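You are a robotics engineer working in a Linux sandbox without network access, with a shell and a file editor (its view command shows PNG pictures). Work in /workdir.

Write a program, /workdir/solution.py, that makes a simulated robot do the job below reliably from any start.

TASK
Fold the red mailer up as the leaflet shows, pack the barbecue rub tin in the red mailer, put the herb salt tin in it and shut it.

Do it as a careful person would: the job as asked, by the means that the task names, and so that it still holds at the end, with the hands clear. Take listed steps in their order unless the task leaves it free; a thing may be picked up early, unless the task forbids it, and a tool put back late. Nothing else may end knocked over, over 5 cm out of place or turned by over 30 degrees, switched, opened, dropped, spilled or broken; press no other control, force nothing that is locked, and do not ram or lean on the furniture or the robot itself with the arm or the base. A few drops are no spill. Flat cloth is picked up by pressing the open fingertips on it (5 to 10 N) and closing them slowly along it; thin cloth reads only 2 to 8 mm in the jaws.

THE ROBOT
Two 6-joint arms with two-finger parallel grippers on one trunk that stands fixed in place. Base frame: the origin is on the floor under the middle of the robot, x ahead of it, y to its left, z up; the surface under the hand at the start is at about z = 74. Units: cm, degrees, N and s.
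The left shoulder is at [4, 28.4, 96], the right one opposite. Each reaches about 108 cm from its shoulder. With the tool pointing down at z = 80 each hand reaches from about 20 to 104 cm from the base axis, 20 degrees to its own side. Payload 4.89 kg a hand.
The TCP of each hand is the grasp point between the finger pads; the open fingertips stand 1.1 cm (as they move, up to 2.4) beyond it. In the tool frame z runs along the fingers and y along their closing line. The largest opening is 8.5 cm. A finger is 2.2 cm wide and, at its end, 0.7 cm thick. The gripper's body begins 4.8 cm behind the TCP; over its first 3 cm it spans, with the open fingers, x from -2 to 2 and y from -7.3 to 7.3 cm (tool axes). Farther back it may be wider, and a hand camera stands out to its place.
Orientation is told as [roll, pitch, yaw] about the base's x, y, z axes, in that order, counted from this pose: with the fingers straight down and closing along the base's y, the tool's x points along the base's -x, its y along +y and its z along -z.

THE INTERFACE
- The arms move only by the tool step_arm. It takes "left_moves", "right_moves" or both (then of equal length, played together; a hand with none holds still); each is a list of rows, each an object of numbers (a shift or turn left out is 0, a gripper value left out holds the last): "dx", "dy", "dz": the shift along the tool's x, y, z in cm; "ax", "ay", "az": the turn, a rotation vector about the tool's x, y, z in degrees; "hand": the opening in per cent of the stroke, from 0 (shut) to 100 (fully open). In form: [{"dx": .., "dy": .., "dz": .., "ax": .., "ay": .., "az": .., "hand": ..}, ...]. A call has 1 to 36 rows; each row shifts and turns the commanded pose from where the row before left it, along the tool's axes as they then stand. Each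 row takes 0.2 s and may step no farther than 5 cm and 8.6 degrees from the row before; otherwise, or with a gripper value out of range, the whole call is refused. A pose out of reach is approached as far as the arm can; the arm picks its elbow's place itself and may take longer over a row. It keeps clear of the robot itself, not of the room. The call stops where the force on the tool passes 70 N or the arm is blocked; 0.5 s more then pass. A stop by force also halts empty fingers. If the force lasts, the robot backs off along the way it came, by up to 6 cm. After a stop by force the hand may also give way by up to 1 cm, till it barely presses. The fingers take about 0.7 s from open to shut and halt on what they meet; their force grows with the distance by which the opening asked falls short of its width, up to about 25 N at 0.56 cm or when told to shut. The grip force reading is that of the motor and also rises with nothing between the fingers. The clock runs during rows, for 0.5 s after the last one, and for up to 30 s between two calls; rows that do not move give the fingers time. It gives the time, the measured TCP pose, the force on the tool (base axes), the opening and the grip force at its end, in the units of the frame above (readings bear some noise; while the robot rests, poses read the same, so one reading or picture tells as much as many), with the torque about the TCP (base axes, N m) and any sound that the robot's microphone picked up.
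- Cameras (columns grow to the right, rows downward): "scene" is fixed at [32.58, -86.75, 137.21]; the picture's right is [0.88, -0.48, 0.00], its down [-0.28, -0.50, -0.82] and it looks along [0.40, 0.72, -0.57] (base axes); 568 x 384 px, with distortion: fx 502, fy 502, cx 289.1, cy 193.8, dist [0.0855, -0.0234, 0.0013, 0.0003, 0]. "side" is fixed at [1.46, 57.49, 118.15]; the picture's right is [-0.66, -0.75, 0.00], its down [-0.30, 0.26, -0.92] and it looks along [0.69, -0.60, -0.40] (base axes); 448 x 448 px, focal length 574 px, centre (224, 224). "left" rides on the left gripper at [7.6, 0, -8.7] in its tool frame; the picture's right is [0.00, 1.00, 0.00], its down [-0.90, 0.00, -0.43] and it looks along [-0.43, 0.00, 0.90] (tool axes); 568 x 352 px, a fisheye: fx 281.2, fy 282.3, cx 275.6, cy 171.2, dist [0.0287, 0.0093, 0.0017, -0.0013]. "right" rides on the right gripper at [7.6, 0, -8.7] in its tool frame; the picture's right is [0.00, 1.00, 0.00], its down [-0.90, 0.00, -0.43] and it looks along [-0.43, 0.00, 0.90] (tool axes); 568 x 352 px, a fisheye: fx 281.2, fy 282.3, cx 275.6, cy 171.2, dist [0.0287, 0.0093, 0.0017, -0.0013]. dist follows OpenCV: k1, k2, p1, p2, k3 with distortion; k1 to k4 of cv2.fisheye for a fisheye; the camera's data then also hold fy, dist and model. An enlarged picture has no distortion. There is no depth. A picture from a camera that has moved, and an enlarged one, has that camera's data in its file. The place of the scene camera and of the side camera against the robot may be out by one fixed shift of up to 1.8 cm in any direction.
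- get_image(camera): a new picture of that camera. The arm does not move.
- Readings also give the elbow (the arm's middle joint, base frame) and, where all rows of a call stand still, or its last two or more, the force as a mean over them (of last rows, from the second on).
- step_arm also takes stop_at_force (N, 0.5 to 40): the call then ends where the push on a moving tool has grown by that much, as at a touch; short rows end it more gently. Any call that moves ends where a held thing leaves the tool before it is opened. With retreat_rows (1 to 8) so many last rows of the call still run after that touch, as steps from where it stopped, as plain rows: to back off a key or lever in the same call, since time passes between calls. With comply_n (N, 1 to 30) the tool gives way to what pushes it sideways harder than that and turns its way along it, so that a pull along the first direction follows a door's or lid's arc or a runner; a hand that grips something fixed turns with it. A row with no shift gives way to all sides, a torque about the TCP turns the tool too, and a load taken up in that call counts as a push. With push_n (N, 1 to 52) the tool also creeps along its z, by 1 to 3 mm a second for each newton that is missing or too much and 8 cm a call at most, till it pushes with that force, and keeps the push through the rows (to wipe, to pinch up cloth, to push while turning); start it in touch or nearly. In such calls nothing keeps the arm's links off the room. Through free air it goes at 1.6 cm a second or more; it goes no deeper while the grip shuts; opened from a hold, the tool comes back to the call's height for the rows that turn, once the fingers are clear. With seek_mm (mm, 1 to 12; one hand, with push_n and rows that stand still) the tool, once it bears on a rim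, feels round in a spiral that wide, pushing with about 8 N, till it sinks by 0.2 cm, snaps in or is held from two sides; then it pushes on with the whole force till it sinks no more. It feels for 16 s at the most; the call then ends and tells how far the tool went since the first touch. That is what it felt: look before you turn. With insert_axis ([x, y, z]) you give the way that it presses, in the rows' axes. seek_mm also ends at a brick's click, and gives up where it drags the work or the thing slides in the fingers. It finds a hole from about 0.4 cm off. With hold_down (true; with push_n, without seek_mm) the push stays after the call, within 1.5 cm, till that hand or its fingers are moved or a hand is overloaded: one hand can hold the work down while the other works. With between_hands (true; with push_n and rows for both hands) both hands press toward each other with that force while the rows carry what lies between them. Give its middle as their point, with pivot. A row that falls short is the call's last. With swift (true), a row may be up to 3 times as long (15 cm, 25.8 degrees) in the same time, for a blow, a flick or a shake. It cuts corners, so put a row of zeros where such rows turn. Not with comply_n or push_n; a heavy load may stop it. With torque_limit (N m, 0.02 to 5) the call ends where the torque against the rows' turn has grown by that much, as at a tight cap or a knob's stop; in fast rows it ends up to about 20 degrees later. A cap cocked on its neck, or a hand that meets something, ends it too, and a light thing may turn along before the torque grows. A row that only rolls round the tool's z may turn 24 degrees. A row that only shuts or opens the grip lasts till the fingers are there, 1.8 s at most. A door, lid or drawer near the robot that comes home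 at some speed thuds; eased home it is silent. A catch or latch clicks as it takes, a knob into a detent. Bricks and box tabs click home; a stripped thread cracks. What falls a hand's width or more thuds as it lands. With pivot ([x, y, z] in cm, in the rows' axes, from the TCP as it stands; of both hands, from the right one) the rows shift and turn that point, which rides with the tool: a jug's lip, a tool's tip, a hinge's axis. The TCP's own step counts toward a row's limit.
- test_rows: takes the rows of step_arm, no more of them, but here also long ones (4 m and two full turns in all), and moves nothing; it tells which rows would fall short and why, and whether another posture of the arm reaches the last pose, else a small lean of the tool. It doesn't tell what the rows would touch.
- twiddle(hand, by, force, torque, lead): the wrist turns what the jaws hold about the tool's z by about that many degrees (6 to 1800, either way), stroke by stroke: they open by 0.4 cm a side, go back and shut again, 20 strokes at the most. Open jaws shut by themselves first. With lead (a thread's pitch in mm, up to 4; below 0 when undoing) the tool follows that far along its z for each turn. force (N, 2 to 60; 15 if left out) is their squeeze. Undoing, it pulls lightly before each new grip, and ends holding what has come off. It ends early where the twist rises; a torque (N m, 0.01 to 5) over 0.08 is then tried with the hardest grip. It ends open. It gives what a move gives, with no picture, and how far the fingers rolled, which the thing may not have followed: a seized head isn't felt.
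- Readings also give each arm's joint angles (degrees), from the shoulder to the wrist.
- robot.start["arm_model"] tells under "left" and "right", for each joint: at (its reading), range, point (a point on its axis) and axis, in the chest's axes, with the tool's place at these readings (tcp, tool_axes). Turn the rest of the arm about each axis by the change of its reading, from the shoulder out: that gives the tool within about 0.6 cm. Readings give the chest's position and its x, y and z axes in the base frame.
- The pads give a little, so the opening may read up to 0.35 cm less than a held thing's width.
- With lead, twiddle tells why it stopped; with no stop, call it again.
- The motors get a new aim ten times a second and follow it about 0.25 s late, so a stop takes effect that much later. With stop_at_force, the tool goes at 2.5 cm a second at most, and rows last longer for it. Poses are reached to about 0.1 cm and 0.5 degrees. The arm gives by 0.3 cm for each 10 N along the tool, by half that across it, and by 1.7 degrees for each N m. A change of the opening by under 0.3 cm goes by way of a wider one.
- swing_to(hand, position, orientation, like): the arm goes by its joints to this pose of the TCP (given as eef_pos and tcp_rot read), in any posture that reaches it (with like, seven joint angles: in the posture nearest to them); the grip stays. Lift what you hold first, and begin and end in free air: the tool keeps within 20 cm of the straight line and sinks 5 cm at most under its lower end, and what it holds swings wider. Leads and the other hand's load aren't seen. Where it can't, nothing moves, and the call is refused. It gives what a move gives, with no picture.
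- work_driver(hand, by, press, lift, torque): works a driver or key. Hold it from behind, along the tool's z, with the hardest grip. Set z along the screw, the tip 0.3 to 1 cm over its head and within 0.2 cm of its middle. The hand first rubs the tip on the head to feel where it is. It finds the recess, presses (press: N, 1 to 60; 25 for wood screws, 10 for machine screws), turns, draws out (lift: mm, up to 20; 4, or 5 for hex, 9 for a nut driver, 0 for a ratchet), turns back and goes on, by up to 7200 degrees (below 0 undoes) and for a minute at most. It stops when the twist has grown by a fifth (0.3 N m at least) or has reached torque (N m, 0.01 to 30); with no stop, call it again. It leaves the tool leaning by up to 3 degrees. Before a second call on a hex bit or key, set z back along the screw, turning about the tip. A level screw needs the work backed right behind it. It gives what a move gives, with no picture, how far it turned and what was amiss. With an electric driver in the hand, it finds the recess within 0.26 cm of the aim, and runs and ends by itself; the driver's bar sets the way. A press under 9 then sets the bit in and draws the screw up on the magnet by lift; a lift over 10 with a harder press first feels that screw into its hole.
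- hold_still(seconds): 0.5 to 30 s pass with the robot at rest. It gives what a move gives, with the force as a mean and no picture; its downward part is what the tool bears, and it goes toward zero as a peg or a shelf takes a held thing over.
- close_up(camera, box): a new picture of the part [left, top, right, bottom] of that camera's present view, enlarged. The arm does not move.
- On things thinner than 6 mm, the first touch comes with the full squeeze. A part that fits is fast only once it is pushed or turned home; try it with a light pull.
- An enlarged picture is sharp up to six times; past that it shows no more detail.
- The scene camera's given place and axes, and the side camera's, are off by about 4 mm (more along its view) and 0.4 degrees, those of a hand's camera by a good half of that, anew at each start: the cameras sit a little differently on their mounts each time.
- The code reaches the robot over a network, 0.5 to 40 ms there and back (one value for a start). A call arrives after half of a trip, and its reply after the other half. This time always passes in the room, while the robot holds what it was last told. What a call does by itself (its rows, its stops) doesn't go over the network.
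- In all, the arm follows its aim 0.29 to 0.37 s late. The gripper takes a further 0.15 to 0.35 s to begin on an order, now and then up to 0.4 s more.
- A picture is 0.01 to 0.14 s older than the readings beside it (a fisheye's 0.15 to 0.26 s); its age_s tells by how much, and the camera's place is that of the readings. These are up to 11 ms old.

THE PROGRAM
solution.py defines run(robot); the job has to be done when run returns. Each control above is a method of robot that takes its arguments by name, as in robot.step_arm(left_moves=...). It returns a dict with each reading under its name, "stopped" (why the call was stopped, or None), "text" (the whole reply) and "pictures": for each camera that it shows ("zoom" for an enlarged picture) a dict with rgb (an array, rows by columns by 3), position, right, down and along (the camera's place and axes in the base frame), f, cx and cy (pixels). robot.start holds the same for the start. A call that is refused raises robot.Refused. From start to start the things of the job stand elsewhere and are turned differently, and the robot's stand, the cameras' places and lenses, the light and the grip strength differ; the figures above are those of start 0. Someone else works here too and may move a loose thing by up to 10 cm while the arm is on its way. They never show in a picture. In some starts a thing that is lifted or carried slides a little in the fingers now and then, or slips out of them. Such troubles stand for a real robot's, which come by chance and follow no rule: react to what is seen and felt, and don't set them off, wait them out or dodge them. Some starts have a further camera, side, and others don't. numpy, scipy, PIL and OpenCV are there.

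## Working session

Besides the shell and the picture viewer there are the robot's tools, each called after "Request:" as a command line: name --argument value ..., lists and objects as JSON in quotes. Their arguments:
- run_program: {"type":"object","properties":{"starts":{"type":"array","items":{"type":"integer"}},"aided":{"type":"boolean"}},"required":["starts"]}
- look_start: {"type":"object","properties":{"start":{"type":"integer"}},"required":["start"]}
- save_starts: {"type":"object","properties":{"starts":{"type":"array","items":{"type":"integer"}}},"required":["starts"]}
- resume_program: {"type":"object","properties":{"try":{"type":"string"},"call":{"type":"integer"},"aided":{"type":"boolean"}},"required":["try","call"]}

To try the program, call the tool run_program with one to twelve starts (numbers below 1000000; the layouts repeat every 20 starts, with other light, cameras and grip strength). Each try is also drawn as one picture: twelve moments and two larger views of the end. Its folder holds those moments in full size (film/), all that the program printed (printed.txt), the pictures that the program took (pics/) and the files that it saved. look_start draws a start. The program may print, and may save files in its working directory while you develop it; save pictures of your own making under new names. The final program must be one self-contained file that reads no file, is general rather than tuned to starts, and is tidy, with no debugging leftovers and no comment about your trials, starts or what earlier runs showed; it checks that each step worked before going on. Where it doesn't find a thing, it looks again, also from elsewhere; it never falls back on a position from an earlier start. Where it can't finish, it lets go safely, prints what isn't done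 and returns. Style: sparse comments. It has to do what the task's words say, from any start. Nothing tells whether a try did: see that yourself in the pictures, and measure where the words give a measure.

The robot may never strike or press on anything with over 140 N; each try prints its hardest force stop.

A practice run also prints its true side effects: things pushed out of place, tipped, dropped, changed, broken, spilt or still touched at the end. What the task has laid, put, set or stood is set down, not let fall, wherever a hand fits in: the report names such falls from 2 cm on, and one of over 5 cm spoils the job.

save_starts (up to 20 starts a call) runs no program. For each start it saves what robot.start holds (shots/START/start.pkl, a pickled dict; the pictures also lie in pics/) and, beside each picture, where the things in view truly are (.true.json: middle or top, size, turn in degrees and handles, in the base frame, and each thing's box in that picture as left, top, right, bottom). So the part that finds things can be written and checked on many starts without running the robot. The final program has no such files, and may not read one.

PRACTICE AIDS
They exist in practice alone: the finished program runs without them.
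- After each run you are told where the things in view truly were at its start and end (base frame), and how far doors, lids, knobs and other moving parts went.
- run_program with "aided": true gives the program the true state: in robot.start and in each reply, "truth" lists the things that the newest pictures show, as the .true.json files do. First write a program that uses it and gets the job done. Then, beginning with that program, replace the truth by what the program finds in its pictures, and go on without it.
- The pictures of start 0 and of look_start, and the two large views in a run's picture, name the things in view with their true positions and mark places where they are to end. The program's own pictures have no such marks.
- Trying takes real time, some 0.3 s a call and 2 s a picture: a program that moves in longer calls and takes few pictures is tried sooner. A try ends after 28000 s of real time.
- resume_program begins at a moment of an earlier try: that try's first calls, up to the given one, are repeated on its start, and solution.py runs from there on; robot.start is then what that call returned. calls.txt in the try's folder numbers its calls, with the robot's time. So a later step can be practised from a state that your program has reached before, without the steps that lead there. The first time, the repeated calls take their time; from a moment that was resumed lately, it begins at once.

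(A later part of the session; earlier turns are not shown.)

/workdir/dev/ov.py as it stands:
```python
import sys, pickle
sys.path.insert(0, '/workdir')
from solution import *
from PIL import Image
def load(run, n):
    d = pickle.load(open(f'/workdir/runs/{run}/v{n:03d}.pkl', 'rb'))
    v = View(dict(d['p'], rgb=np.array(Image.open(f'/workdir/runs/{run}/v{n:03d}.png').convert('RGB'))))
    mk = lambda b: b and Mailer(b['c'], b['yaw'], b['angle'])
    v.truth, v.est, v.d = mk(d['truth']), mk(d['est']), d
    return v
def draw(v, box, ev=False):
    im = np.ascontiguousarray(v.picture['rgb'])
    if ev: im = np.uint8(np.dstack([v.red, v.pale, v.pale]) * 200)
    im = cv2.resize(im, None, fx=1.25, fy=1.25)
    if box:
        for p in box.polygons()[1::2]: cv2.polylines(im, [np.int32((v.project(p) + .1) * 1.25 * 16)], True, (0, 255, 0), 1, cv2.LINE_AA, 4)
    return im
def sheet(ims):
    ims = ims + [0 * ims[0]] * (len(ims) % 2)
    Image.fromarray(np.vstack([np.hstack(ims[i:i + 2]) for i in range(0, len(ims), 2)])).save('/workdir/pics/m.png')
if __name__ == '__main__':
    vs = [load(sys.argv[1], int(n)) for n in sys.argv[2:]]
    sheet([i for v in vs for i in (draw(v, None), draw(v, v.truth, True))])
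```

Request:
run_program --starts '[0,1,6,8,11,14]' --aided true

```text
start 0: the program ran to its end; ended at 655 s after 301 calls; force stops 0; side effects: none; picture: runs/037_start0/film.png
truly, at the start (base frame, cm): red mailer middle [63.5, -1.7, 74.1], turned 67.0 degrees; barbecue rub tin middle [73.7, 25.8, 74.9], turned 17.0 degrees; red mailer inside top [63.1, -1.6, 74.3], turned 67.0 degrees; herb salt tin middle [64.8, -34.4, 74.9], turned 94.0 degrees; red mailer left inner wall middle [55.5, -20.5, 74.1], turned to 0.0 degrees (shut 90.0, open 0.0); red mailer left wall top middle [56.9, -17.4, 74.1], turned to 0.0 degrees (shut 90.0, open 0.0); red mailer right inner wall middle [71.4, 17.1, 74.1], turned to 0.0 degrees (shut 90.0, open 0.0); red mailer left outer wall middle [58.2, -14.2, 74.1], turned to -0.0 degrees (shut 90.0, open 0.0); red mailer right wall top middle [70.1, 13.9, 74.1], turned to 0.0 degrees (shut 90.0, open 0.0); red mailer left front ear middle [66.6, -16.6, 74.1], turned to -0.0 degrees (shut 90.0, open 0.0); red mailer right outer wall middle [68.7, 10.7, 74.1], turned to -0.0 degrees (shut 90.0, open 0.0); red mailer right back ear middle [60.3, 13.2, 74.1], turned to 0.0 degrees (shut 90.0, open 0.0); red mailer left back ear middle [50.6, -9.9, 74.1], turned to 0.0 degrees (shut 90.0, open 0.0); red mailer right lid wing middle [51.9, 15.7, 74.1], turned to 0.0 degrees (shut 90.0, open 0.0); red mailer right front ear middle [76.3, 6.4, 74.1], turned to -0.0 degrees (shut 90.0, open 0.0); red mailer back wall middle [55.3, 1.7, 74.1], turned to -0.0 degrees (shut 90.0, open 0.0)
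truly, at the end (base frame, cm): red mailer middle [61.5, -0.3, 74.1], turned -92.0 degrees; barbecue rub tin middle [61.9, 5.1, 75.2], turned -1.0 degrees; red mailer inside top [61.9, -0.3, 74.3], turned -92.0 degrees; herb salt tin middle [61.4, -2.9, 75.2], turned 177.0 degrees; red mailer left wall top middle [61.8, 9.7, 80.5], turned to 85.7 degrees (shut 90.0, open 0.0); red mailer right wall top middle [61.2, -10.3, 80.5], turned to 83.7 degrees (shut 90.0, open 0.0); red mailer left lid wing middle [61.8, 8.9, 78.0], turned to 89.0 degrees (shut 90.0, open 0.0); red mailer right lid wing middle [61.3, -9.5, 78.0], turned to 89.0 degrees (shut 90.0, open 0.0); red mailer left outer wall middle [61.8, 10.0, 77.3], turned to 89.6 degrees (shut 90.0, open 0.0); red mailer left inner wall middle [61.8, 9.3, 77.4], turned to 93.6 degrees (shut 90.0, open 0.0); red mailer left back ear middle [64.9, 9.6, 77.1], turned to 89.5 degrees (shut 90.0, open 0.0); red mailer right outer wall middle [61.2, -10.6, 77.3], turned to 89.6 degrees (shut 90.0, open 0.0); red mailer right back ear middle [64.3, -10.4, 77.1], turned to 89.5 degrees (shut 90.0, open 0.0); red mailer right inner wall middle [61.2, -9.9, 77.4], turned to 95.6 degrees (shut 90.0, open 0.0); red mailer left front ear middle [58.6, 9.8, 77.2], turned to 89.5 degrees (shut 90.0, open 0.0); red mailer right front ear middle [58.0, -10.2, 77.2], turned to 89.5 degrees (shut 90.0, open 0.0)
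truly, parts that move: red mailer left inner wall turns from 90 (shut) to 0 (open) degrees: 0 at the start, 0 to 108.1 on the way, 93.6 at the end; red mailer left wall top turns from 90 (shut) to 0 (open) degrees: 0 at the start, 0 to 98.1 on the way, 85.7 at the end; red mailer right inner wall turns from 90 (shut) to 0 (open) degrees: 0 at the start, 0 to 108.5 on the way, 95.6 at the end; red mailer left outer wall turns from 90 (shut) to 0 (open) degrees: -0 at the start, -0.1 to 90.4 on the way, 89.6 at the end; red mailer right wall top turns from 90 (shut) to 0 (open) degrees: 0 at the start, 0 to 98.4 on the way, 83.7 at the end; red mailer left front ear turns from 90 (shut) to 0 (open) degrees: -0 at the start, -44.7 to 152.5 on the way, 89.5 at the end; red mailer right outer wall turns from 90 (shut) to 0 (open) degrees: -0 at the start, -0.1 to 90.4 on the way, 89.6 at the end; red mailer right back ear turns from 90 (shut) to 0 (open) degrees: 0 at the start, -13 to 152.1 on the way, 89.5 at the end
Both tins are packed and the mailer is shut.

start 1: the program ran to its end; ended at 635 s after 294 calls; force stops 0; side effects: none; picture: runs/037_start1/film.png
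truly, at the start (base frame, cm): red mailer middle [69.5, -5.7, 74.1], turned -174.0 degrees; barbecue rub tin middle [65.1, 28.7, 74.9], turned -156.0 degrees; red mailer inside top [69.5, -6.1, 74.3], turned -174.0 degrees; herb salt tin middle [78.8, -40.3, 74.9], turned 120.0 degrees; red mailer right lid wing middle [59.8, -24.3, 74.1], turned to 0.0 degrees (shut 90.0, open 0.0); red mailer tuck flap middle [72.2, -31.3, 74.1], turned to -0.0 degrees (shut 90.0, open 0.0); red mailer lid middle [71.3, -23.1, 74.1], turned to -0.0 degrees (shut 90.0, open 0.0); red mailer right back ear middle [57.9, -15.7, 74.1], turned to 0.0 degrees (shut 90.0, open 0.0); red mailer right front ear middle [56.1, 1.6, 74.1], turned to -0.0 degrees (shut 90.0, open 0.0); red mailer back wall middle [70.4, -14.5, 74.1], turned to -0.0 degrees (shut 90.0, open 0.0); red mailer front wall middle [68.6, 3.0, 74.1], turned to 0.0 degrees (shut 90.0, open 0.0); red mailer left lid wing middle [82.8, -21.9, 74.1], turned to 0.0 degrees (shut 90.0, open 0.0); red mailer right outer wall middle [56.0, -7.2, 74.1], turned to -0.0 degrees (shut 90.0, open 0.0); red mailer right wall top middle [52.6, -7.5, 74.1], turned to -0.0 degrees (shut 90.0, open 0.0); red mailer right inner wall middle [49.2, -7.9, 74.1], turned to -0.0 degrees (shut 90.0, open 0.0); red mailer left back ear middle [82.8, -13.1, 74.1], turned to 0.0 degrees (shut 90.0, open 0.0)
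truly, at the end (base frame, cm): red mailer middle [59.0, 0.5, 74.1], turned -90.0 degrees; barbecue rub tin middle [59.1, 5.8, 75.2], turned -179.0 degrees; red mailer inside top [59.4, 0.5, 74.3], turned -90.0 degrees; herb salt tin middle [59.2, -2.1, 75.2], turned -179.0 degrees; red mailer left wall top middle [58.9, 10.5, 80.5], turned to 81.1 degrees (shut 90.0, open 0.0); red mailer right wall top middle [59.1, -9.6, 80.5], turned to 85.4 degrees (shut 90.0, open 0.0); red mailer left lid wing middle [59.0, 9.7, 78.0], turned to 89.0 degrees (shut 90.0, open 0.0); red mailer left outer wall middle [58.9, 10.8, 77.3], turned to 89.6 degrees (shut 90.0, open 0.0); red mailer left inner wall middle [59.0, 10.1, 77.5], turned to 98.2 degrees (shut 90.0, open 0.0); red mailer left back ear middle [62.0, 10.5, 77.1], turned to 89.5 degrees (shut 90.0, open 0.0); red mailer right lid wing middle [59.1, -8.8, 78.0], turned to 89.0 degrees (shut 90.0, open 0.0); red mailer right outer wall middle [59.1, -9.9, 77.3], turned to 89.6 degrees (shut 90.0, open 0.0); red mailer left front ear middle [55.7, 10.5, 77.2], turned to 89.5 degrees (shut 90.0, open 0.0); red mailer right inner wall middle [59.1, -9.2, 77.4], turned to 93.9 degrees (shut 90.0, open 0.0); red mailer right back ear middle [62.2, -9.5, 77.1], turned to 89.5 degrees (shut 90.0, open 0.0); red mailer right front ear middle [55.8, -9.6, 77.2], turned to 89.5 degrees (shut 90.0, open 0.0)
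truly, parts that move: red mailer right lid wing turns from 90 (shut) to 0 (open) degrees: 0 at the start, 0 to 148 on the way, 89 at the end; red mailer tuck flap turns from 90 (shut) to 0 (open) degrees: -0 at the start, -23.6 to 111.8 on the way, 89.7 at the end; red mailer lid turns from 90 (shut) to 0 (open) degrees: -0 at the start, -44 to 89.9 on the way, 89.9 at the end; red mailer right back ear turns from 90 (shut) to 0 (open) degrees: 0 at the start, -12.5 to 151.6 on the way, 89.5 at the end; red mailer right front ear turns from 90 (shut) to 0 (open) degrees: -0 at the start, -48.6 to 152.2 on the way, 89.5 at the end; red mailer back wall turns from 90 (shut) to 0 (open) degrees: -0 at the start, -0.1 to 141 on the way, 91.2 at the end; red mailer front wall turns from 90 (shut) to 0 (open) degrees: 0 at the start, 0 to 152.1 on the way, 88.2 at the end; red mailer left lid wing turns from 90 (shut) to 0 (open) degrees: 0 at the start, 0 to 144.1 on the way, 89 at the end
Both tins are packed and the mailer is shut.

start 6: the program ran to its end; ended at 631 s after 300 calls; force stops 0; side effects: none; picture: runs/037_start6/film.png
truly, at the start (base frame, cm): red mailer middle [76.0, -17.8, 74.1], turned 38.0 degrees; barbecue rub tin middle [67.6, 15.7, 74.9], turned 169.0 degrees; red mailer inside top [75.8, -17.5, 74.3], turned 38.0 degrees; herb salt tin middle [60.1, -42.5, 74.9], turned -59.0 degrees; red mailer left inner wall middle [59.9, -30.3, 74.1], turned to 0.0 degrees (shut 90.0, open 0.0); red mailer left wall top middle [62.6, -28.2, 74.1], turned to 0.0 degrees (shut 90.0, open 0.0); red mailer left front ear middle [71.4, -32.3, 74.1], turned to -0.0 degrees (shut 90.0, open 0.0); red mailer left outer wall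 middle [65.3, -26.0, 74.1], turned to -0.0 degrees (shut 90.0, open 0.0); red mailer tuck flap middle [60.3, 2.6, 74.1], turned to -0.0 degrees (shut 90.0, open 0.0); red mailer left back ear middle [60.8, -18.6, 74.1], turned to 0.0 degrees (shut 90.0, open 0.0); red mailer right lid wing middle [74.5, 3.1, 74.1], turned to 0.0 degrees (shut 90.0, open 0.0); red mailer lid middle [65.4, -4.0, 74.1], turned to -0.0 degrees (shut 90.0, open 0.0); red mailer front wall middle [81.4, -24.8, 74.1], turned to 0.0 degrees (shut 90.0, open 0.0); red mailer right back ear middle [80.6, -3.3, 74.1], turned to 0.0 degrees (shut 90.0, open 0.0); red mailer left lid wing middle [56.2, -11.0, 74.1], turned to 0.0 degrees (shut 90.0, open 0.0); red mailer back wall middle [70.7, -10.8, 74.1], turned to -0.0 degrees (shut 90.0, open 0.0)
truly, at the end (base frame, cm): red mailer middle [64.4, -0.2, 74.1], turned -97.0 degrees; barbecue rub tin middle [65.2, 5.2, 75.2], turned 174.0 degrees; red mailer inside top [64.8, -0.2, 74.3], turned -97.0 degrees; herb salt tin middle [64.3, -2.6, 75.2], turned -7.0 degrees; red mailer left wall top middle [65.6, 9.8, 80.5], turned to 82.5 degrees (shut 90.0, open 0.0); red mailer right wall top middle [63.3, -10.2, 80.5], turned to 85.3 degrees (shut 90.0, open 0.0); red mailer left lid wing middle [65.5, 9.0, 78.0], turned to 89.0 degrees (shut 90.0, open 0.0); red mailer left outer wall middle [65.6, 10.1, 77.3], turned to 89.6 degrees (shut 90.0, open 0.0); red mailer left inner wall middle [65.6, 9.4, 77.4], turned to 96.8 degrees (shut 90.0, open 0.0); red mailer left back ear middle [68.7, 9.4, 77.1], turned to 89.5 degrees (shut 90.0, open 0.0); red mailer right lid wing middle [63.4, -9.4, 78.0], turned to 89.0 degrees (shut 90.0,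 open 0.0); red mailer left front ear middle [62.4, 10.1, 77.2], turned to 89.5 degrees (shut 90.0, open 0.0); red mailer right back ear middle [66.3, -10.5, 77.1], turned to 89.5 degrees (shut 90.0, open 0.0); red mailer right outer wall middle [63.2, -10.5, 77.3], turned to 89.6 degrees (shut 90.0, open 0.0); red mailer right inner wall middle [63.3, -9.8, 77.4], turned to 94.0 degrees (shut 90.0, open 0.0); red mailer lid middle [64.4, -0.2, 80.3], turned to 90.1 degrees (shut 90.0, open 0.0)
truly, parts that move: red mailer left inner wall turns from 90 (shut) to 0 (open) degrees: 0 at the start, -0.1 to 108.3 on the way, 96.8 at the end; red mailer left wall top turns from 90 (shut) to 0 (open) degrees: 0 at the start, -0.1 to 99.4 on the way, 82.5 at the end; red mailer left front ear turns from 90 (shut) to 0 (open) degrees: -0 at the start, -38.9 to 152.3 on the way, 89.5 at the end; red mailer left outer wall turns from 90 (shut) to 0 (open) degrees: -0 at the start, -0.1 to 90.4 on the way, 89.6 at the end; red mailer tuck flap turns from 90 (shut) to 0 (open) degrees: -0 at the start, -35.1 to 104.3 on the way, 89.5 at the end; red mailer left back ear turns from 90 (shut) to 0 (open) degrees: 0 at the start, -16.6 to 151.7 on the way, 89.5 at the end; red mailer right lid wing turns from 90 (shut) to 0 (open) degrees: 0 at the start, -0.1 to 148.6 on the way, 89 at the end; red mailer lid turns from 90 (shut) to 0 (open) degrees: -0 at the start, -47.7 to 90.1 on the way, 90.1 at the end
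Both tins are packed and the mailer is shut.

start 8: the program ran to its end; ended at 664 s after 302 calls; force stops 0; side effects: none; picture: runs/037_start8/film.png
truly, at the start (base frame, cm): red mailer middle [61.3, 6.5, 74.1], turned -104.0 degrees; barbecue rub tin middle [77.1, 29.3, 74.9], turned -129.0 degrees; red mailer inside top [61.7, 6.4, 74.3], turned -104.0 degrees; herb salt tin middle [83.6, -24.1, 74.9], turned 41.0 degrees; red mailer right inner wall middle [56.5, -13.4, 74.1], turned to 0.0 degrees (shut 90.0, open 0.0); red mailer left front ear middle [55.8, 20.7, 74.1], turned to -0.0 degrees (shut 90.0, open 0.0); red mailer right wall top middle [57.3, -10.0, 74.1], turned to 0.0 degrees (shut 90.0, open 0.0); red mailer left inner wall middle [66.1, 26.3, 74.1], turned to 0.0 degrees (shut 90.0, open 0.0); red mailer right outer wall middle [58.1, -6.6, 74.1], turned to -0.0 degrees (shut 90.0, open 0.0); red mailer left wall top middle [65.3, 23.0, 74.1], turned to 0.0 degrees (shut 90.0, open 0.0); red mailer left outer wall middle [64.4, 19.6, 74.1], turned to -0.0 degrees (shut 90.0, open 0.0); red mailer right front ear middle [49.9, -3.6, 74.1], turned to -0.0 degrees (shut 90.0, open 0.0); red mailer right back ear middle [66.8, -7.7, 74.1], turned to 0.0 degrees (shut 90.0, open 0.0); red mailer front wall middle [52.7, 8.5, 74.1], turned to 0.0 degrees (shut 90.0, open 0.0); red mailer left back ear middle [72.6, 16.6, 74.1], turned to 0.0 degrees (shut 90.0, open 0.0); red mailer right lid wing middle [75.6, -8.8, 74.1], turned to 0.0 degrees (shut 90.0, open 0.0)
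truly, at the end (base frame, cm): red mailer middle [59.5, -0.1, 74.1], turned -92.0 degrees; barbecue rub tin middle [59.3, 5.3, 75.2], turned 179.0 degrees; red mailer inside top [59.9, -0.1, 74.3], turned -92.0 degrees; herb salt tin middle [59.0, -2.9, 75.2], turned -2.0 degrees; red mailer left wall top middle [59.8, 9.9, 80.5], turned to 81.8 degrees (shut 90.0, open 0.0); red mailer right wall top middle [59.2, -10.1, 80.5], turned to 82.5 degrees (shut 90.0, open 0.0); red mailer left lid wing middle [59.8, 9.1, 78.1], turned to 89.0 degrees (shut 90.0, open 0.0); red mailer right lid wing middle [59.2, -9.4, 78.1], turned to 89.0 degrees (shut 90.0, open 0.0); red mailer left outer wall middle [59.8, 10.2, 77.3], turned to 89.6 degrees (shut 90.0, open 0.0); red mailer left inner wall middle [59.8, 9.5, 77.4], turned to 97.5 degrees (shut 90.0, open 0.0); red mailer right outer wall middle [59.2, -10.5, 77.3], turned to 89.6 degrees (shut 90.0, open 0.0); red mailer right back ear middle [62.2, -10.2, 77.1], turned to 89.5 degrees (shut 90.0, open 0.0); red mailer left back ear middle [62.9, 9.8, 77.1], turned to 89.5 degrees (shut 90.0, open 0.0); red mailer right inner wall middle [59.2, -9.8, 77.4], turned to 96.8 degrees (shut 90.0, open 0.0); red mailer left front ear middle [56.6, 10.0, 77.2], turned to 89.5 degrees (shut 90.0, open 0.0); red mailer right front ear middle [56.0, -10.0, 77.2], turned to 89.5 degrees (shut 90.0, open 0.0)
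truly, parts that move: red mailer right inner wall turns from 90 (shut) to 0 (open) degrees: 0 at the start, 0 to 108.6 on the way, 96.8 at the end; red mailer left front ear turns from 90 (shut) to 0 (open) degrees: -0 at the start, -52.7 to 153.3 on the way, 89.5 at the end; red mailer right wall top turns from 90 (shut) to 0 (open) degrees: 0 at the start, 0 to 99.5 on the way, 82.5 at the end; red mailer left inner wall turns from 90 (shut) to 0 (open) degrees: 0 at the start, 0 to 105.8 on the way, 97.5 at the end; red mailer right outer wall turns from 90 (shut) to 0 (open) degrees: -0 at the start, -0.1 to 90.4 on the way, 89.6 at the end; red mailer left wall top turns from 90 (shut) to 0 (open) degrees: 0 at the start, 0 to 99.3 on the way, 81.8 at the end; red mailer left outer wall turns from 90 (shut) to 0 (open) degrees: -0 at the start, -0.1 to 90.4 on the way, 89.6 at the end; red mailer right front ear turns from 90 (shut) to 0 (open) degrees: -0 at the start, -52.7 to 152.5 on the way, 89.5 at the end
Both tins are packed and the mailer is shut.

start 11: the program ran to its end; ended at 633 s after 287 calls; force stops 0; side effects: none; picture: runs/037_start11/film.png
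truly, at the start (base frame, cm): red mailer middle [65.9, 5.4, 74.1], turned 129.0 degrees; barbecue rub tin middle [78.7, 39.1, 74.9], turned -121.0 degrees; red mailer inside top [65.6, 5.2, 74.3], turned 129.0 degrees; herb salt tin middle [65.9, -23.6, 74.9], turned -55.0 degrees; red mailer left lid wing middle [59.5, -14.5, 74.1], turned to 0.0 degrees (shut 90.0, open 0.0); red mailer left back ear middle [67.0, -9.7, 74.1], turned to 0.0 degrees (shut 90.0, open 0.0); red mailer tuck flap middle [45.9, -10.6, 74.1], turned to -0.0 degrees (shut 90.0, open 0.0); red mailer lid middle [52.3, -5.5, 74.1], turned to -0.0 degrees (shut 90.0, open 0.0); red mailer right front ear middle [64.9, 20.6, 74.1], turned to -0.0 degrees (shut 90.0, open 0.0); red mailer left inner wall middle [78.7, -10.5, 74.1], turned to 0.0 degrees (shut 90.0, open 0.0); red mailer left wall top middle [76.6, -7.8, 74.1], turned to 0.0 degrees (shut 90.0, open 0.0); red mailer back wall middle [59.1, -0.1, 74.1], turned to -0.0 degrees (shut 90.0, open 0.0); red mailer right inner wall middle [53.2, 21.4, 74.1], turned to 0.0 degrees (shut 90.0, open 0.0); red mailer left outer wall middle [74.4, -5.1, 74.1], turned to -0.0 degrees (shut 90.0, open 0.0); red mailer right wall top middle [55.3, 18.7, 74.1], turned to 0.0 degrees (shut 90.0, open 0.0); red mailer right outer wall middle [57.5, 16.0, 74.1], turned to -0.0 degrees (shut 90.0, open 0.0)
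truly, at the end (base frame, cm): red mailer middle [60.2, 0.3, 74.1], turned -90.0 degrees; barbecue rub tin middle [60.1, 5.9, 75.2], turned -179.0 degrees; red mailer inside top [60.6, 0.3, 74.3], turned -90.0 degrees; herb salt tin middle [59.9, -2.2, 75.2], turned 0.0 degrees; red mailer left wall top middle [60.1, 10.3, 80.5], turned to 82.4 degrees (shut 90.0, open 0.0); red mailer right wall top middle [60.2, -9.7, 80.5], turned to 85.5 degrees (shut 90.0, open 0.0); red mailer left lid wing middle [60.1, 9.6, 78.0], turned to 89.0 degrees (shut 90.0, open 0.0); red mailer right lid wing middle [60.2, -8.9, 78.0], turned to 89.5 degrees (shut 90.0, open 0.0); red mailer left outer wall middle [60.1, 10.7, 77.3], turned to 89.6 degrees (shut 90.0, open 0.0); red mailer right outer wall middle [60.2, -10.0, 77.3], turned to 89.6 degrees (shut 90.0, open 0.0); red mailer left inner wall middle [60.1, 10.0, 77.4], turned to 96.9 degrees (shut 90.0, open 0.0); red mailer left back ear middle [63.2, 10.3, 77.1], turned to 89.5 degrees (shut 90.0, open 0.0); red mailer right inner wall middle [60.2, -9.3, 77.4], turned to 93.8 degrees (shut 90.0, open 0.0); red mailer right back ear middle [63.3, -9.7, 77.1], turned to 89.5 degrees (shut 90.0, open 0.0); red mailer left front ear middle [56.9, 10.3, 77.2], turned to 89.5 degrees (shut 90.0, open 0.0); red mailer right front ear middle [57.0, -9.7, 77.2], turned to 89.5 degrees (shut 90.0, open 0.0)
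truly, parts that move: red mailer left lid wing turns from 90 (shut) to 0 (open) degrees: 0 at the start, 0 to 147 on the way, 89 at the end; red mailer left back ear turns from 90 (shut) to 0 (open) degrees: 0 at the start, -21.7 to 151.9 on the way, 89.5 at the end; red mailer tuck flap turns from 90 (shut) to 0 (open) degrees: -0 at the start, -31.1 to 112.5 on the way, 90 at the end; red mailer lid turns from 90 (shut) to 0 (open) degrees: -0 at the start, -48.6 to 89.6 on the way, 89.6 at the end; red mailer right front ear turns from 90 (shut) to 0 (open) degrees: -0 at the start, -51.3 to 151.7 on the way, 89.5 at the end; red mailer left inner wall turns from 90 (shut) to 0 (open) degrees: 0 at the start, 0 to 108 on the way, 96.9 at the end; red mailer left wall top turns from 90 (shut) to 0 (open) degrees: 0 at the start, 0 to 99.4 on the way, 82.4 at the end; red mailer back wall turns from 90 (shut) to 0 (open) degrees: -0 at the start, -0 to 144.3 on the way, 91.2 at the end
Both tins are packed and the mailer is shut.

start 14: the program ran to its end; ended at 635 s after 287 calls; force stops 1, the hardest at 70 N; side effects: none; picture: runs/037_start14/film.png
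truly, at the start (base frame, cm): red mailer middle [58.7, 15.0, 74.1], turned -155.0 degrees; barbecue rub tin middle [59.3, 34.0, 74.9], turned -34.0 degrees; red mailer inside top [58.9, 14.7, 74.3], turned -155.0 degrees; herb salt tin middle [64.5, -27.6, 74.9], turned -111.0 degrees; red mailer right lid wing middle [55.6, -5.7, 74.1], turned to 0.0 degrees (shut 90.0, open 0.0); red mailer left front ear middle [66.4, 28.1, 74.1], turned to -0.0 degrees (shut 90.0, open 0.0); red mailer right back ear middle [51.0, 1.9, 74.1], turned to 0.0 degrees (shut 90.0, open 0.0); red mailer tuck flap middle [69.5, -8.3, 74.1], turned to -0.0 degrees (shut 90.0, open 0.0); red mailer lid middle [66.0, -0.8, 74.1], turned to -0.0 degrees (shut 90.0, open 0.0); red mailer front wall middle [55.0, 23.0, 74.1], turned to 0.0 degrees (shut 90.0, open 0.0); red mailer left outer wall middle [70.9, 20.7, 74.1], turned to -0.0 degrees (shut 90.0, open 0.0); red mailer left wall top middle [74.1, 22.2, 74.1], turned to 0.0 degrees (shut 90.0, open 0.0); red mailer back wall middle [62.4, 7.0, 74.1], turned to -0.0 degrees (shut 90.0, open 0.0); red mailer left inner wall middle [77.2, 23.6, 74.1], turned to 0.0 degrees (shut 90.0, open 0.0); red mailer right wall top middle [43.3, 7.9, 74.1], turned to -0.0 degrees (shut 90.0, open 0.0); red mailer right outer wall middle [46.5, 9.3, 74.1], turned to -0.0 degrees (shut 90.0, open 0.0)
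truly, at the end (base frame, cm): red mailer middle [56.1, 0.2, 74.1], turned -91.0 degrees; barbecue rub tin middle [56.4, 5.6, 75.2], turned -1.0 degrees; red mailer inside top [56.5, 0.2, 74.3], turned -91.0 degrees; herb salt tin middle [56.1, -2.3, 75.2], turned 178.0 degrees; red mailer left wall top middle [56.4, 10.2, 80.5], turned to 85.5 degrees (shut 90.0, open 0.0); red mailer right wall top middle [55.9, -9.9, 80.5], turned to 85.4 degrees (shut 90.0, open 0.0); red mailer left lid wing middle [56.4, 9.4, 78.0], turned to 89.0 degrees (shut 90.0, open 0.0); red mailer right lid wing middle [56.0, -9.1, 78.0], turned to 89.0 degrees (shut 90.0, open 0.0); red mailer left outer wall middle [56.4, 10.5, 77.3], turned to 89.6 degrees (shut 90.0, open 0.0); red mailer left inner wall middle [56.3, 9.8, 77.4], turned to 93.8 degrees (shut 90.0, open 0.0); red mailer left back ear middle [59.4, 10.1, 77.1], turned to 89.5 degrees (shut 90.0, open 0.0); red mailer right outer wall middle [55.9, -10.2, 77.3], turned to 89.6 degrees (shut 90.0, open 0.0); red mailer right back ear middle [59.0, -9.9, 77.1], turned to 89.5 degrees (shut 90.0, open 0.0); red mailer right inner wall middle [55.9, -9.5, 77.4], turned to 94.0 degrees (shut 90.0, open 0.0); red mailer left front ear middle [53.1, 10.2, 77.2], turned to 89.5 degrees (shut 90.0, open 0.0); red mailer right front ear middle [52.7, -9.8, 77.2], turned to 89.5 degrees (shut 90.0, open 0.0)
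truly, parts that move: red mailer right lid wing turns from 90 (shut) to 0 (open) degrees: 0 at the start, 0 to 147.5 on the way, 89 at the end; red mailer left front ear turns from 90 (shut) to 0 (open) degrees: -0 at the start, -51.4 to 152 on the way, 89.5 at the end; red mailer right back ear turns from 90 (shut) to 0 (open) degrees: 0 at the start, -21.7 to 150.9 on the way, 89.5 at the end; red mailer tuck flap turns from 90 (shut) to 0 (open) degrees: -0 at the start, -21.4 to 110.9 on the way, 89 at the end; red mailer lid turns from 90 (shut) to 0 (open) degrees: -0 at the start, -50.3 to 90.6 on the way, 90.6 at the end; red mailer front wall turns from 90 (shut) to 0 (open) degrees: 0 at the start, 0 to 152.8 on the way, 88.5 at the end; red mailer left outer wall turns from 90 (shut) to 0 (open) degrees: -0 at the start, -0.1 to 90.4 on the way, 89.6 at the end; red mailer left wall top turns from 90 (shut) to 0 (open) degrees: 0 at the start, 0 to 99.3 on the way, 85.5 at the end
Both tins are packed and the mailer is shut.
```

```bash
cd /workdir; mkdir -p dev/ok37; cp dev/m0.py dev/v.py dev/j.py dev/ok37/
cat > dev/sum.sh <<'EOF'
for d in "$@"; do echo "== $d"; grep -E '^## |  !|moved\? True|short by' $d/log.txt | cut -c1-130 | uniq -c | awk '$1>1 || /FAILED|!|True|short by/ || seen[$0]++'; grep -E ' look ' $d/log.txt | awk '{for(i=1;i<NF;i++) if($i=="mis" && $(i+1)>m) m=$(i+1)} END{print "max mis", m}'; done
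EOF
sh dev/sum.sh runs/037_*; for d in runs/037_*; do echo $d; awk '/## shut the lid/{c++} c>=1' $d/log.txt | cut -c1-150 | grep -v 'moved'; done
```

```text
== runs/037_start0
      2 ## lay the blank out
      1   ! 197 stopped in row 4 (right hand): the held thing left the tool; the commanded pose is now the measured one
max mis 0.030
== runs/037_start1
      1   ! 282 stopped in row 9 (right hand): the held thing left the tool; the commanded pose is now the measured one
      1   ! 285 stopped in row 6 (right hand): the held thing left the tool; the commanded pose is now the measured one
max mis 0.020
== runs/037_start11
      1   ! 278 stopped in row 6 (right hand): the held thing left the tool; the commanded pose is now the measured one
max mis 0.022
== runs/037_start14
      1   ! 26 stopped in row 9 (left hand): the force on the tool passed its limit at 70 N (the readings are from after the stop); the
      1 ## FAILED Failed('stopped in row 9 (left hand): the force on the tool passed its limit at 70 N (the readings are from after the st
      1 ## lay the blank out
      1   ! 275 stopped in row 9 (right hand): the held thing left the tool; the commanded pose is now the measured one
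      1   ! 278 stopped in row 5 (right hand): the held thing left the tool; the commanded pose is now the measured one
max mis 0.029
== runs/037_start6
      2 ## lay the blank out
max mis 0.010
== runs/037_start8
      3 ## lay the blank out
max mis 0.015
runs/037_start0
## shut the lid
 289 619s approach:494<shut:909   l0.00 r7.01
 291 623s shut:911<act:1058 (61.4, -0.4, -92.0) l=39.5 t=93.6 Lw=87.6 l0.00 r4.48[2 0 2]
 292 628s shut:913<act:1058   l0.00 r4.43[0 1 3]
 293 631s shut:915<act:1058 (61.7, -0.3, -92.0) l=68.9 t=117.9 l0.00 r2.89
 294 633s shut:916<act:1058 (61.5, -0.3, -92.0) t=102.5 l0.00 r5.06
 295 635s shut:917<act:1058  l=89.6 t=90.0 Lw=89.0 Rw=89.0 l0.00 r5.06
 296 644s shut:918<act:1058   l0.00 r5.06
 297 646s shut:920<act:1058   l0.00 r5.06
 298 649s shut:921<act:1058   l0.00 r5.06
 299 654s views_from:432<look:470   l0.00 r0.00
# 301 look 1.5s mis 0.005 [61.75 -0.5 ] -91.7 err [ 0.25 -0.2 ] 0.3 f=90(88) b=94(91) l=89(90) t=90(90) Lfe=90(90) Lbe=101(90) Lw=97(89) Lo=93(90) Lt=
runs/037_start1
## shut the lid
 280 600s approach:494<shut:909   l0.00 r6.95
 282 603s shut:911<act:1058 (59.4, 0.5, -90.0) l=41.8 t=83.1 Lw=87.9 l0.00 r4.33[-2  0  3]
  ! 282 stopped in row 9 (right hand): the held thing left the tool; the commanded pose is now the measured one
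 283 604s shut:911<act:1058 (59.5, 0.4, -90.0) l=43.7 l0.00 r4.33
 284 609s shut:913<act:1058 (59.2, 0.4, -89.0) t=86.3 l0.00[5 0 1] r4.35[-2  0  2]
 285 610s shut:915<act:1058 (59.2, 0.5, -90.0) l=50.6 t=110.9 l0.00[ 4  0 -1] r3.23[-3 -1  2]
  ! 285 stopped in row 6 (right hand): the held thing left the tool; the commanded pose is now the measured one
 286 613s shut:915<act:1058 (59.1, 0.4, -90.0) f=88.3 l=66.6 l0.00 r3.69
 287 615s shut:916<act:1058 (59.0, 0.4, -90.0) l=69.5 t=102.7 l0.00 r5.10
 288 617s shut:917<act:1058 (59.0, 0.5, -90.0) l=89.6 t=89.9 Lw=89.0 Rw=89.0 l0.00 r5.10[-1  0  3]
 289 625s shut:918<act:1058   l0.00 r5.03
 290 627s shut:920<act:1058   l0.00 r5.03
 291 630s shut:921<act:1058   l0.00 r5.03
 292 635s views_from:432<look:470   l0.00 r0.00
# 294 look 1.6s mis 0.005 [58.94  0.16] -89.8 err [-0.06 -0.34] 0.2 f=93(88) b=92(91) l=94(90) t=89(90) Lfe=90(90) Lbe=102(90) Lw=87(89) Lo=93(90) Lt=
runs/037_start11
## shut the lid
 274 599s approach:494<shut:909   l0.03 r6.95
 276 603s shut:911<act:1058 (60.3, 0.2, -90.0) l=41.6 t=90.6 l0.03 r4.44
 277 607s shut:913<act:1058 (60.2, 0.2, -90.0)  l0.03[ 5 -1  2] r4.40[-2 -2  4]
 278 608s shut:915<act:1058 (60.3, 0.3, -90.0) l=49.4 t=108.3 l0.03 r3.39[-2 -1  3]
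  ! 278 stopped in row 6 (right hand): the held thing left the tool; the commanded pose is now the measured one
 279 612s shut:915<act:1058 (60.1, 0.2, -90.0) l=66.1 t=112.5 Lw=88.5 l0.03 r3.71
 280 614s shut:916<act:1058 (60.2, 0.3, -90.0) l=69.8 t=102.7 l0.03 r5.09[1 1 3]
 281 615s shut:917<act:1058  l=89.4 t=90.1 l0.03 r5.04
 282 624s shut:918<act:1058   l0.03 r5.04
 283 625s shut:920<act:1058   l0.03 r5.04
 284 628s shut:921<act:1058   l0.03 r5.04
 285 633s views_from:432<look:470   l0.03 r0.00
# 287 look 1.4s mis 0.005 [60.44  0.25] -89.7 err [ 0.24 -0.05] 0.3 f=90(88) b=94(91) l=93(90) t=89(90) Lfe=90(90) Lbe=99(90) Lw=94(89) Lo=91(90) Lt=9
runs/037_start14
## shut the lid
 273 600s approach:494<shut:909   l0.02 r7.00
 275 603s shut:911<act:1058  l=42.0 t=83.0 Lw=87.9 l0.02 r4.24
  ! 275 stopped in row 9 (right hand): the held thing left the tool; the commanded pose is now the measured one
 276 604s shut:911<act:1058 (56.6, 0.1, -92.0) l=43.2 t=81.5 l0.02 r4.45
 277 609s shut:913<act:1058 (56.3, 0.1, -91.0) t=86.2 l0.02[6 0 2] r4.45[-2  0  3]
 278 610s shut:915<act:1058 (56.2, 0.2, -91.0) l=48.7 t=110.9 l0.02 r3.49
  ! 278 stopped in row 5 (right hand): the held thing left the tool; the commanded pose is now the measured one
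 279 613s shut:915<act:1058 (56.3, 0.2, -91.0) l=66.8 t=106.6 l0.02 r3.73[-2 -2  3]
 280 615s shut:916<act:1058 (56.1, 0.2, -91.0) l=71.1 t=102.3 l0.02 r4.99
 281 617s shut:917<act:1058  l=90.3 t=89.2 Lw=89.0 Rw=89.0 l0.02 r4.99[1 0 3]
 282 625s shut:918<act:1058   l0.02 r4.99
 283 626s shut:920<act:1058   l0.02 r4.98
 284 630s shut:921<act:1058   l0.02 r4.98
 285 634s views_from:432<look:470   l0.02 r0.02
# 287 look 0.9s mis 0.006 [56.38  0.06] -91.5 err [ 0.27 -0.14] -0.5 f=88(88) b=97(91) l=90(91) t=79(89) Lfe=90(90) Lbe=92(90) Lw=88(89) Lo=91(90) Lt=
runs/037_start6
## shut the lid
 288 599s approach:494<shut:909   l0.00 r7.01
 290 602s shut:911<act:1058 (64.6, -0.4, -96.0) l=45.3 t=80.3 l0.00 r4.30
 291 607s shut:913<act:1058  t=79.2 l0.00[ 4 -1  1] r4.31[-2  1  3]
 292 610s shut:915<act:1058 (64.6, -0.2, -97.0) l=71.3 t=104.3 Lw=88.6 l0.00[4 1 2] r3.61[-7  0  1]
 293 612s shut:916<act:1058 (64.5, -0.2, -97.0) t=102.2 l0.00 r5.00
 294 614s shut:917<act:1058 (64.4, -0.2, -97.0) l=90.1 t=89.5 l0.00 r5.00
 295 622s shut:918<act:1058   l0.00 r5.00
 296 623s shut:920<act:1058   l0.00 r5.00
 297 627s shut:921<act:1058   l0.00 r5.00
 298 631s views_from:432<look:470   l0.00 r0.00
# 300 look 1.5s mis 0.005 [64.69 -0.44] -97.1 err [ 0.29 -0.24] -0.1 f=89(89) b=95(91) l=92(90) t=89(90) Lfe=90(90) Lbe=100(90) Lw=87(89) Lo=90(90) Lt
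runs/037_start8
## shut the lid
 290 631s approach:494<shut:909   l0.00 r6.94
 292 635s shut:911<act:1058 (60.2, -0.2, -92.0) l=45.6 t=80.4 Lw=88.0 l0.00 r4.28[-2 -1  2]
 293 639s shut:913<act:1058 (59.7, -0.1, -92.0) l=44.1 t=87.8 l0.00[6 0 3] r4.33[-4 -1  5]
 294 643s shut:915<act:1058 (59.6, -0.1, -92.0) l=68.0 t=108.3 l0.00[ 4 -1  2] r3.45[-2  0  3]
 295 644s shut:916<act:1058 (59.5, -0.1, -92.0) l=73.5 t=101.5 l0.00 r5.05
 296 646s shut:917<act:1058  l=89.0 t=90.6 l0.00 r5.05[-1  1  3]
 297 655s shut:918<act:1058   l0.00 r5.05
 298 656s shut:920<act:1058   l0.00 r5.05
 299 660s shut:921<act:1058   l0.00 r5.05
 300 664s views_from:432<look:470   l0.00 r0.00
# 302 look 1.0s mis 0.005 [59.44 -0.44] -92.8 err [-0.06 -0.34] -0.8 f=90(89) b=93(91) l=89(89) t=89(90) Lfe=90(90) Lbe=98(90) Lw=87(89) Lo=89(90) Lt=
```

View /workdir/runs/037_start6/film.png

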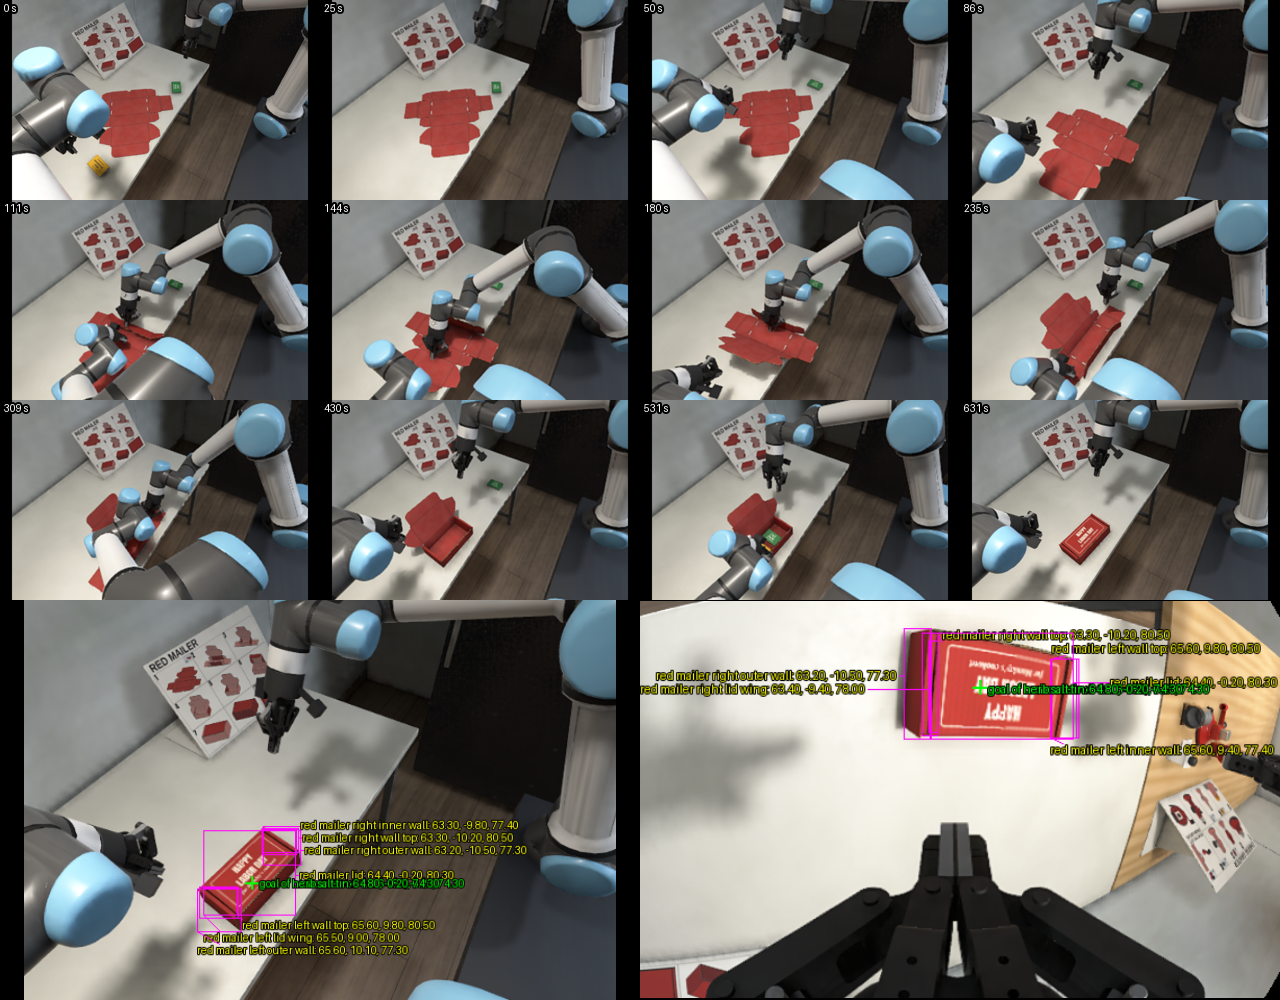

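```bash
cd /workdir; sed -n '/lay the blank/,/^ 4[0-9] /p' runs/037_start14/log.txt | cut -c1-160 | head -30; sed -n 24,28p runs/037_start14/calls.txt | cut -c1-300; for d in runs/037_* runs/033_*; do echo $d $(grep -E '^# [0-9]+ tin' $d/log.txt | awk '{printf "%s%s%s%s| ", substr($4,1,1),$5,$6,($7=="]"?"":"")}'); done; for d in runs/037_*; do grep -E 'survey mis| drag:5' $d/log.txt | grep -E 'survey|\(' | cut -c1-120; done
```

```text
## lay the blank out
 22 38s approach:494<drag:554   l0.00 r0.00
# 23 moved? False 0.38 0.009
 24 40s drag:555<act:1058   l0.00 r0.00
 25 41s drag:556<act:1058   l0.00[-7  1 15] r0.00[-4  0 10]
 26 43s drag:558<act:1058 (57.5, 10.5, -171.0)  l0.00 r0.00[ 1 -1  3]
  ! 26 stopped in row 9 (left hand): the force on the tool passed its limit at 70 N (the readings are from after the stop); the
## FAILED Failed('stopped in row 9 (left hand): the force on the tool passed its limit at 70 N (the readings are from after the stop); the commanded pose is now
 27 45s withdraw:518<back_off:525 (57.5, 10.6, -171.0)  l1.47[2 1 3] r0.00[-2 -1  4]
 28 46s withdraw:519<back_off:525   l1.47 r0.00
 29 48s withdraw:518<back_off:525 (57.4, 10.6, -171.0)  l1.47 r1.49
 30 49s withdraw:519<back_off:525   l1.47 r1.49
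 31 54s views_from:432<look:470   l0.01 r0.00
# 33 look 1.8s mis 0.001 [57.18 10.39] -171.0 err [-0.22 -0.21] 0.0 f=-2(0) b=2(-0) l=-2(0)
## lay the blank out
 34 60s approach:494<drag:554   l0.01 r0.00
# 35 moved? False 0.67 0.015
 36 62s drag:555<act:1058   l0.01 r0.00
 37 64s drag:556<act:1058   l0.01[-3  1 10] r0.00[-2  2 11]
 38 66s drag:558<act:1058 (54.7, 4.9, 175.0)  l0.01[-1  6 14] r0.00[ 2  3 12]
 39 71s views_from:432<look:470 (54.7, 4.8, 175.0)  l0.01 r0.00
# 41 look 1.5s mis 0.002 [54.5   4.78] 175.2 err [-0.2  -0.02] 0.2 f=-2(0)
 42 78s approach:494<hold:502   l0.01 r0.00
24 39.6 s step_arm
25 40.9 s step_arm
26 43.1 s step_arm
27 44.8 s step_arm
28 46.2 s step_arm
runs/037_start0 b[73.6725.49]| h[64.78| b[73.7425.78]| b[73.3443.99]| h[64.82| h[64.7| b[73.444.| b[60.24.7]| h[64.7| h[59.03-2.88]|
runs/037_start1 b[64.9828.41]| h[78.68| b[65.1628.65]| b[64.943.9]| h[78.78| h[74.| b[64.943.9]| b[59.45.2]| h[74.1| h[59.-2.4]|
runs/037_start11 b[78.6439.05]| h[65.81| b[78.739.1]| b[75.44.1]| h[65.79| h[65.7| b[75.44.1]| b[59.15.8]| h[65.8| h[58.5-2.2]|
runs/037_start14 b[58.8634.19]| h[64.41| h[64.42| h[64.4| b[59.0534.23]| b[58.15.8]| h[64.5| h[57.3-2.3]|
runs/037_start6 b[67.4915.62]| h[59.93| b[67.5215.68]| b[67.444.1]| h[60.06| h[61.5| b[67.444.1]| b[64.425.02]| h[61.7| h[63.19-2.56]|
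runs/037_start8 b[76.9129.09]| h[83.07| b[77.0729.19]| b[74.643.9]| h[83.46| h[74.6| b[74.643.9]| b[58.65.3]| h[74.6| h[57.8-2.99]|
runs/033_start10 b[65.2618.58]| h[60.06| b[65.3718.9| b[65.443.8]|
runs/033_start17 b[55.3435.41]| h[46.15| b[55.9634.8| b[55.843.8]| h[46.11| h[46.1|
runs/033_start2 b[57.2931.92]| h[57.95| b[57.4131.88]| b[57.343.8]| h[57.9| h[58.1|
runs/033_start3 b[75.5819.95]| h[69.72| b[75.5220.08]| b[64.744.| h[69.67| h[64.5| b[64.643.97]| b[58.55.4]| h[64.5| h[57.8-2.6]|
runs/033_start4 b[67.933.9]| h[72.5| b[68.133.9]| b[68.144.| h[72.67| h[74.55| h[74.6| h[74.5| b[68.244.| b[72.547.| b[72.847.1]| b[64.115.49]| h[74.6| h[64.4-3.5]|
runs/033_start7 b[87.0732.01]| h[66.75| b[87.4331.99]| b[74.643.9]| h[66.81| h[66.7|
# 8 survey mis 0.002 [63.43 -2.11] 66.8 err [-0.07 -0.41] -0.2 
 39 66s drag:558<act:1058 (62.0, -8.2, 18.0)  l0.02[-4  5 11] r0.02[ 4 -3 10]
 47 85s drag:558<act:1058 (61.4, -6.0, 3.0)  l0.02[-2  0  7] r0.02[ 1 -2  9]
# 8 survey mis 0.002 [69.51 -5.96] -174.0 err [ 0.01 -0.26] 0.0 
 39 63s drag:558<act:1058 (61.9, 4.3, 177.0)  l0.01[ 1 -4 10] r0.01[ 4 -4 14]
# 8 survey mis 0.002 [65.96  5.4 ] 128.6 err [ 0.06 -0.  ] -0.4 
 39 66s drag:558<act:1058 (61.6, 7.0, 167.0)  l0.00[ 2  3 11] r0.00[-4 -5 12]
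# 8 survey mis 0.002 [58.43 14.89] -154.9 err [-0.27 -0.11] 0.1 
 26 43s drag:558<act:1058 (57.5, 10.5, -171.0)  l0.00 r0.00[ 1 -1  3]
 38 66s drag:558<act:1058 (54.7, 4.9, 175.0)  l0.01[-1  6 14] r0.00[ 2  3 12]
# 8 survey mis 0.002 [ 75.98 -17.94] 37.5 err [-0.02 -0.14] -0.5 
 39 64s drag:558<act:1058 (71.7, -11.8, -3.0)  l0.00[-4  1 11] r0.00[ 1 -3  9]
 47 81s drag:558<act:1058 (64.8, -3.9, 5.0)  l0.00[ 4 -2 12] r0.00[ 2 -1  4]
# 8 survey mis 0.002 [61.29  6.32] -103.5 err [-0.01 -0.18] 0.5 
 39 66s drag:558<act:1058 (61.7, 4.0, -142.0)  l0.01[-2  5 12] r0.00[ 3 -2  8]
 47 86s drag:558<act:1058 (63.3, 5.9, -162.0)  l0.01[-4  5 16] r0.00[1 1 3]
 55 104s drag:558<act:1058 (60.3, 6.2, -175.0)  l0.01[1 1 6] r0.00[ 4 -1  8]
```

```bash
cd /workdir; grep -E '^# [0-9]+ tin' runs/037_start0/log.txt | tail -3;  grep -E '^# [0-9]+ tin' runs/037_start14/log.txt | tail -3; sed -n '/pack the barb/,/pack the herb/p' runs/033_start4/log.txt | cut -c1-140; python3 - <<'EOF'
import sys,re; sys.path.insert(0,'dev')
from ov import *
ims=[]
for run in ('037_start0','037_start14'):
    n=[int(m) for m in re.findall(r'^# (\d+) tin',open(f'runs/{run}/log.txt').read(),re.M)][-1]
    v=load(run,n); ims+=[draw(v,None), cv2.resize(np.uint8(np.dstack([v.yellow,v.green,v.red>.5])*200),None,fx=1.25,fy=1.25)]
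sheet(ims)
EOF
```

```text
# 224 tin barb [60.2  4.7] 0 err [ 0.9 -0.2] 1
# 229 tin herb [ 64.7 -44.1] 180 err [-0.1 -0.1] 0
# 239 tin herb [59.03 -2.88] 178 err [ 0.13 -0.08] 1
# 208 tin barb [58.1  5.8] 180 err [0.6 0.3] 0
# 213 tin herb [ 64.5 -43.9] 0 err [0. 0.] 0
# 223 tin herb [57.3 -2.3] 0 err [-0.  -0.1] 1
## pack the barbecue rub tin
 223 460s pick:767<pack:827   l8.29 r0.02
# 224 tin barb [68.2 44. ] 180 err [-0.1  0. ] 0
 225 462s pick:773<pack:827   l8.29 r0.02
 226 463s pick:774<pack:827   l8.49[-1  1  7] r0.02
 227 465s pick:776<pack:827   l2.60 r0.02
  ! 227 stopped in row 1 (left hand): the held thing left the tool; the commanded pose is now the measured one
 228 466s pick:776<pack:827   l2.60[ 1 -1  5] r0.02
## FAILED Failed('no tin between the fingers')
 229 473s withdraw:515<back_off:522   l4.50[-1  0  3] r0.02
 230 475s withdraw:516<back_off:522   l4.11 r0.02
 231 478s views_from:429<overview:433   l8.51 r8.51
# 233 tin barb [72.5 47. ] 180 err [-0.2 -0.1] 0
 234 481s views_from:429<look:467   l0.00 r0.00
# 236 look 1.5s mis 0.014 [64.   -0.88] -90.2 err [ 0.1  -0.18] -0.2 f=93(90) b=93(91) l=-28(-25) t=3(2) Lfe=90(90) Lbe=97(90) Lo=92(90) Lt=
## pack the barbecue rub tin
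 237 486s pick:767<pack:827   l8.35 r0.00
# 238 tin barb [72.8 47.1] 0 err [ 0.1 -0. ] 0
 239 487s pick:773<pack:827   l8.35 r0.00
 240 489s pick:774<pack:827   l8.35 r0.00
 241 491s pick:776<pack:827   l5.41 r0.00
 242 494s carry:791<pack:831   l5.41 r0.00
# 243 moved? False 0.12 0.013
 244 498s carry:791<pack:835   l5.41 r0.00
 245 501s set_down:786<pack:836   l5.41 r0.00
 246 502s set_down:787<pack:836   l6.44 r0.00
 247 504s pack:839<act:1047   l0.02 r0.00
 248 505s pack:840<act:1047   l0.02 r0.00
 249 508s pack:841<act:1047   l0.02 r0.00
 250 509s pack:842<act:1047   l0.02 r0.00
 251 511s see_tin:800<pack:843   l0.02 r0.00
 253 515s views_from:429<overview:433   l8.48 r8.53
# 255 tin barb [64.11  5.49] 178 err [0.01 0.89] -3
 256 518s views_from:429<look:467   l0.00 r0.00
# 258 look 0.6s mis 0.016 [64.   -0.88] -90.2 err [ 0.1  -0.18] -0.2 f=93(90) b=93(91) l=-28(-25) t=3(2) Lfe=90(90) Lbe=97(90) Lo=92(90) Lt=
## pack the herb salt tin
```

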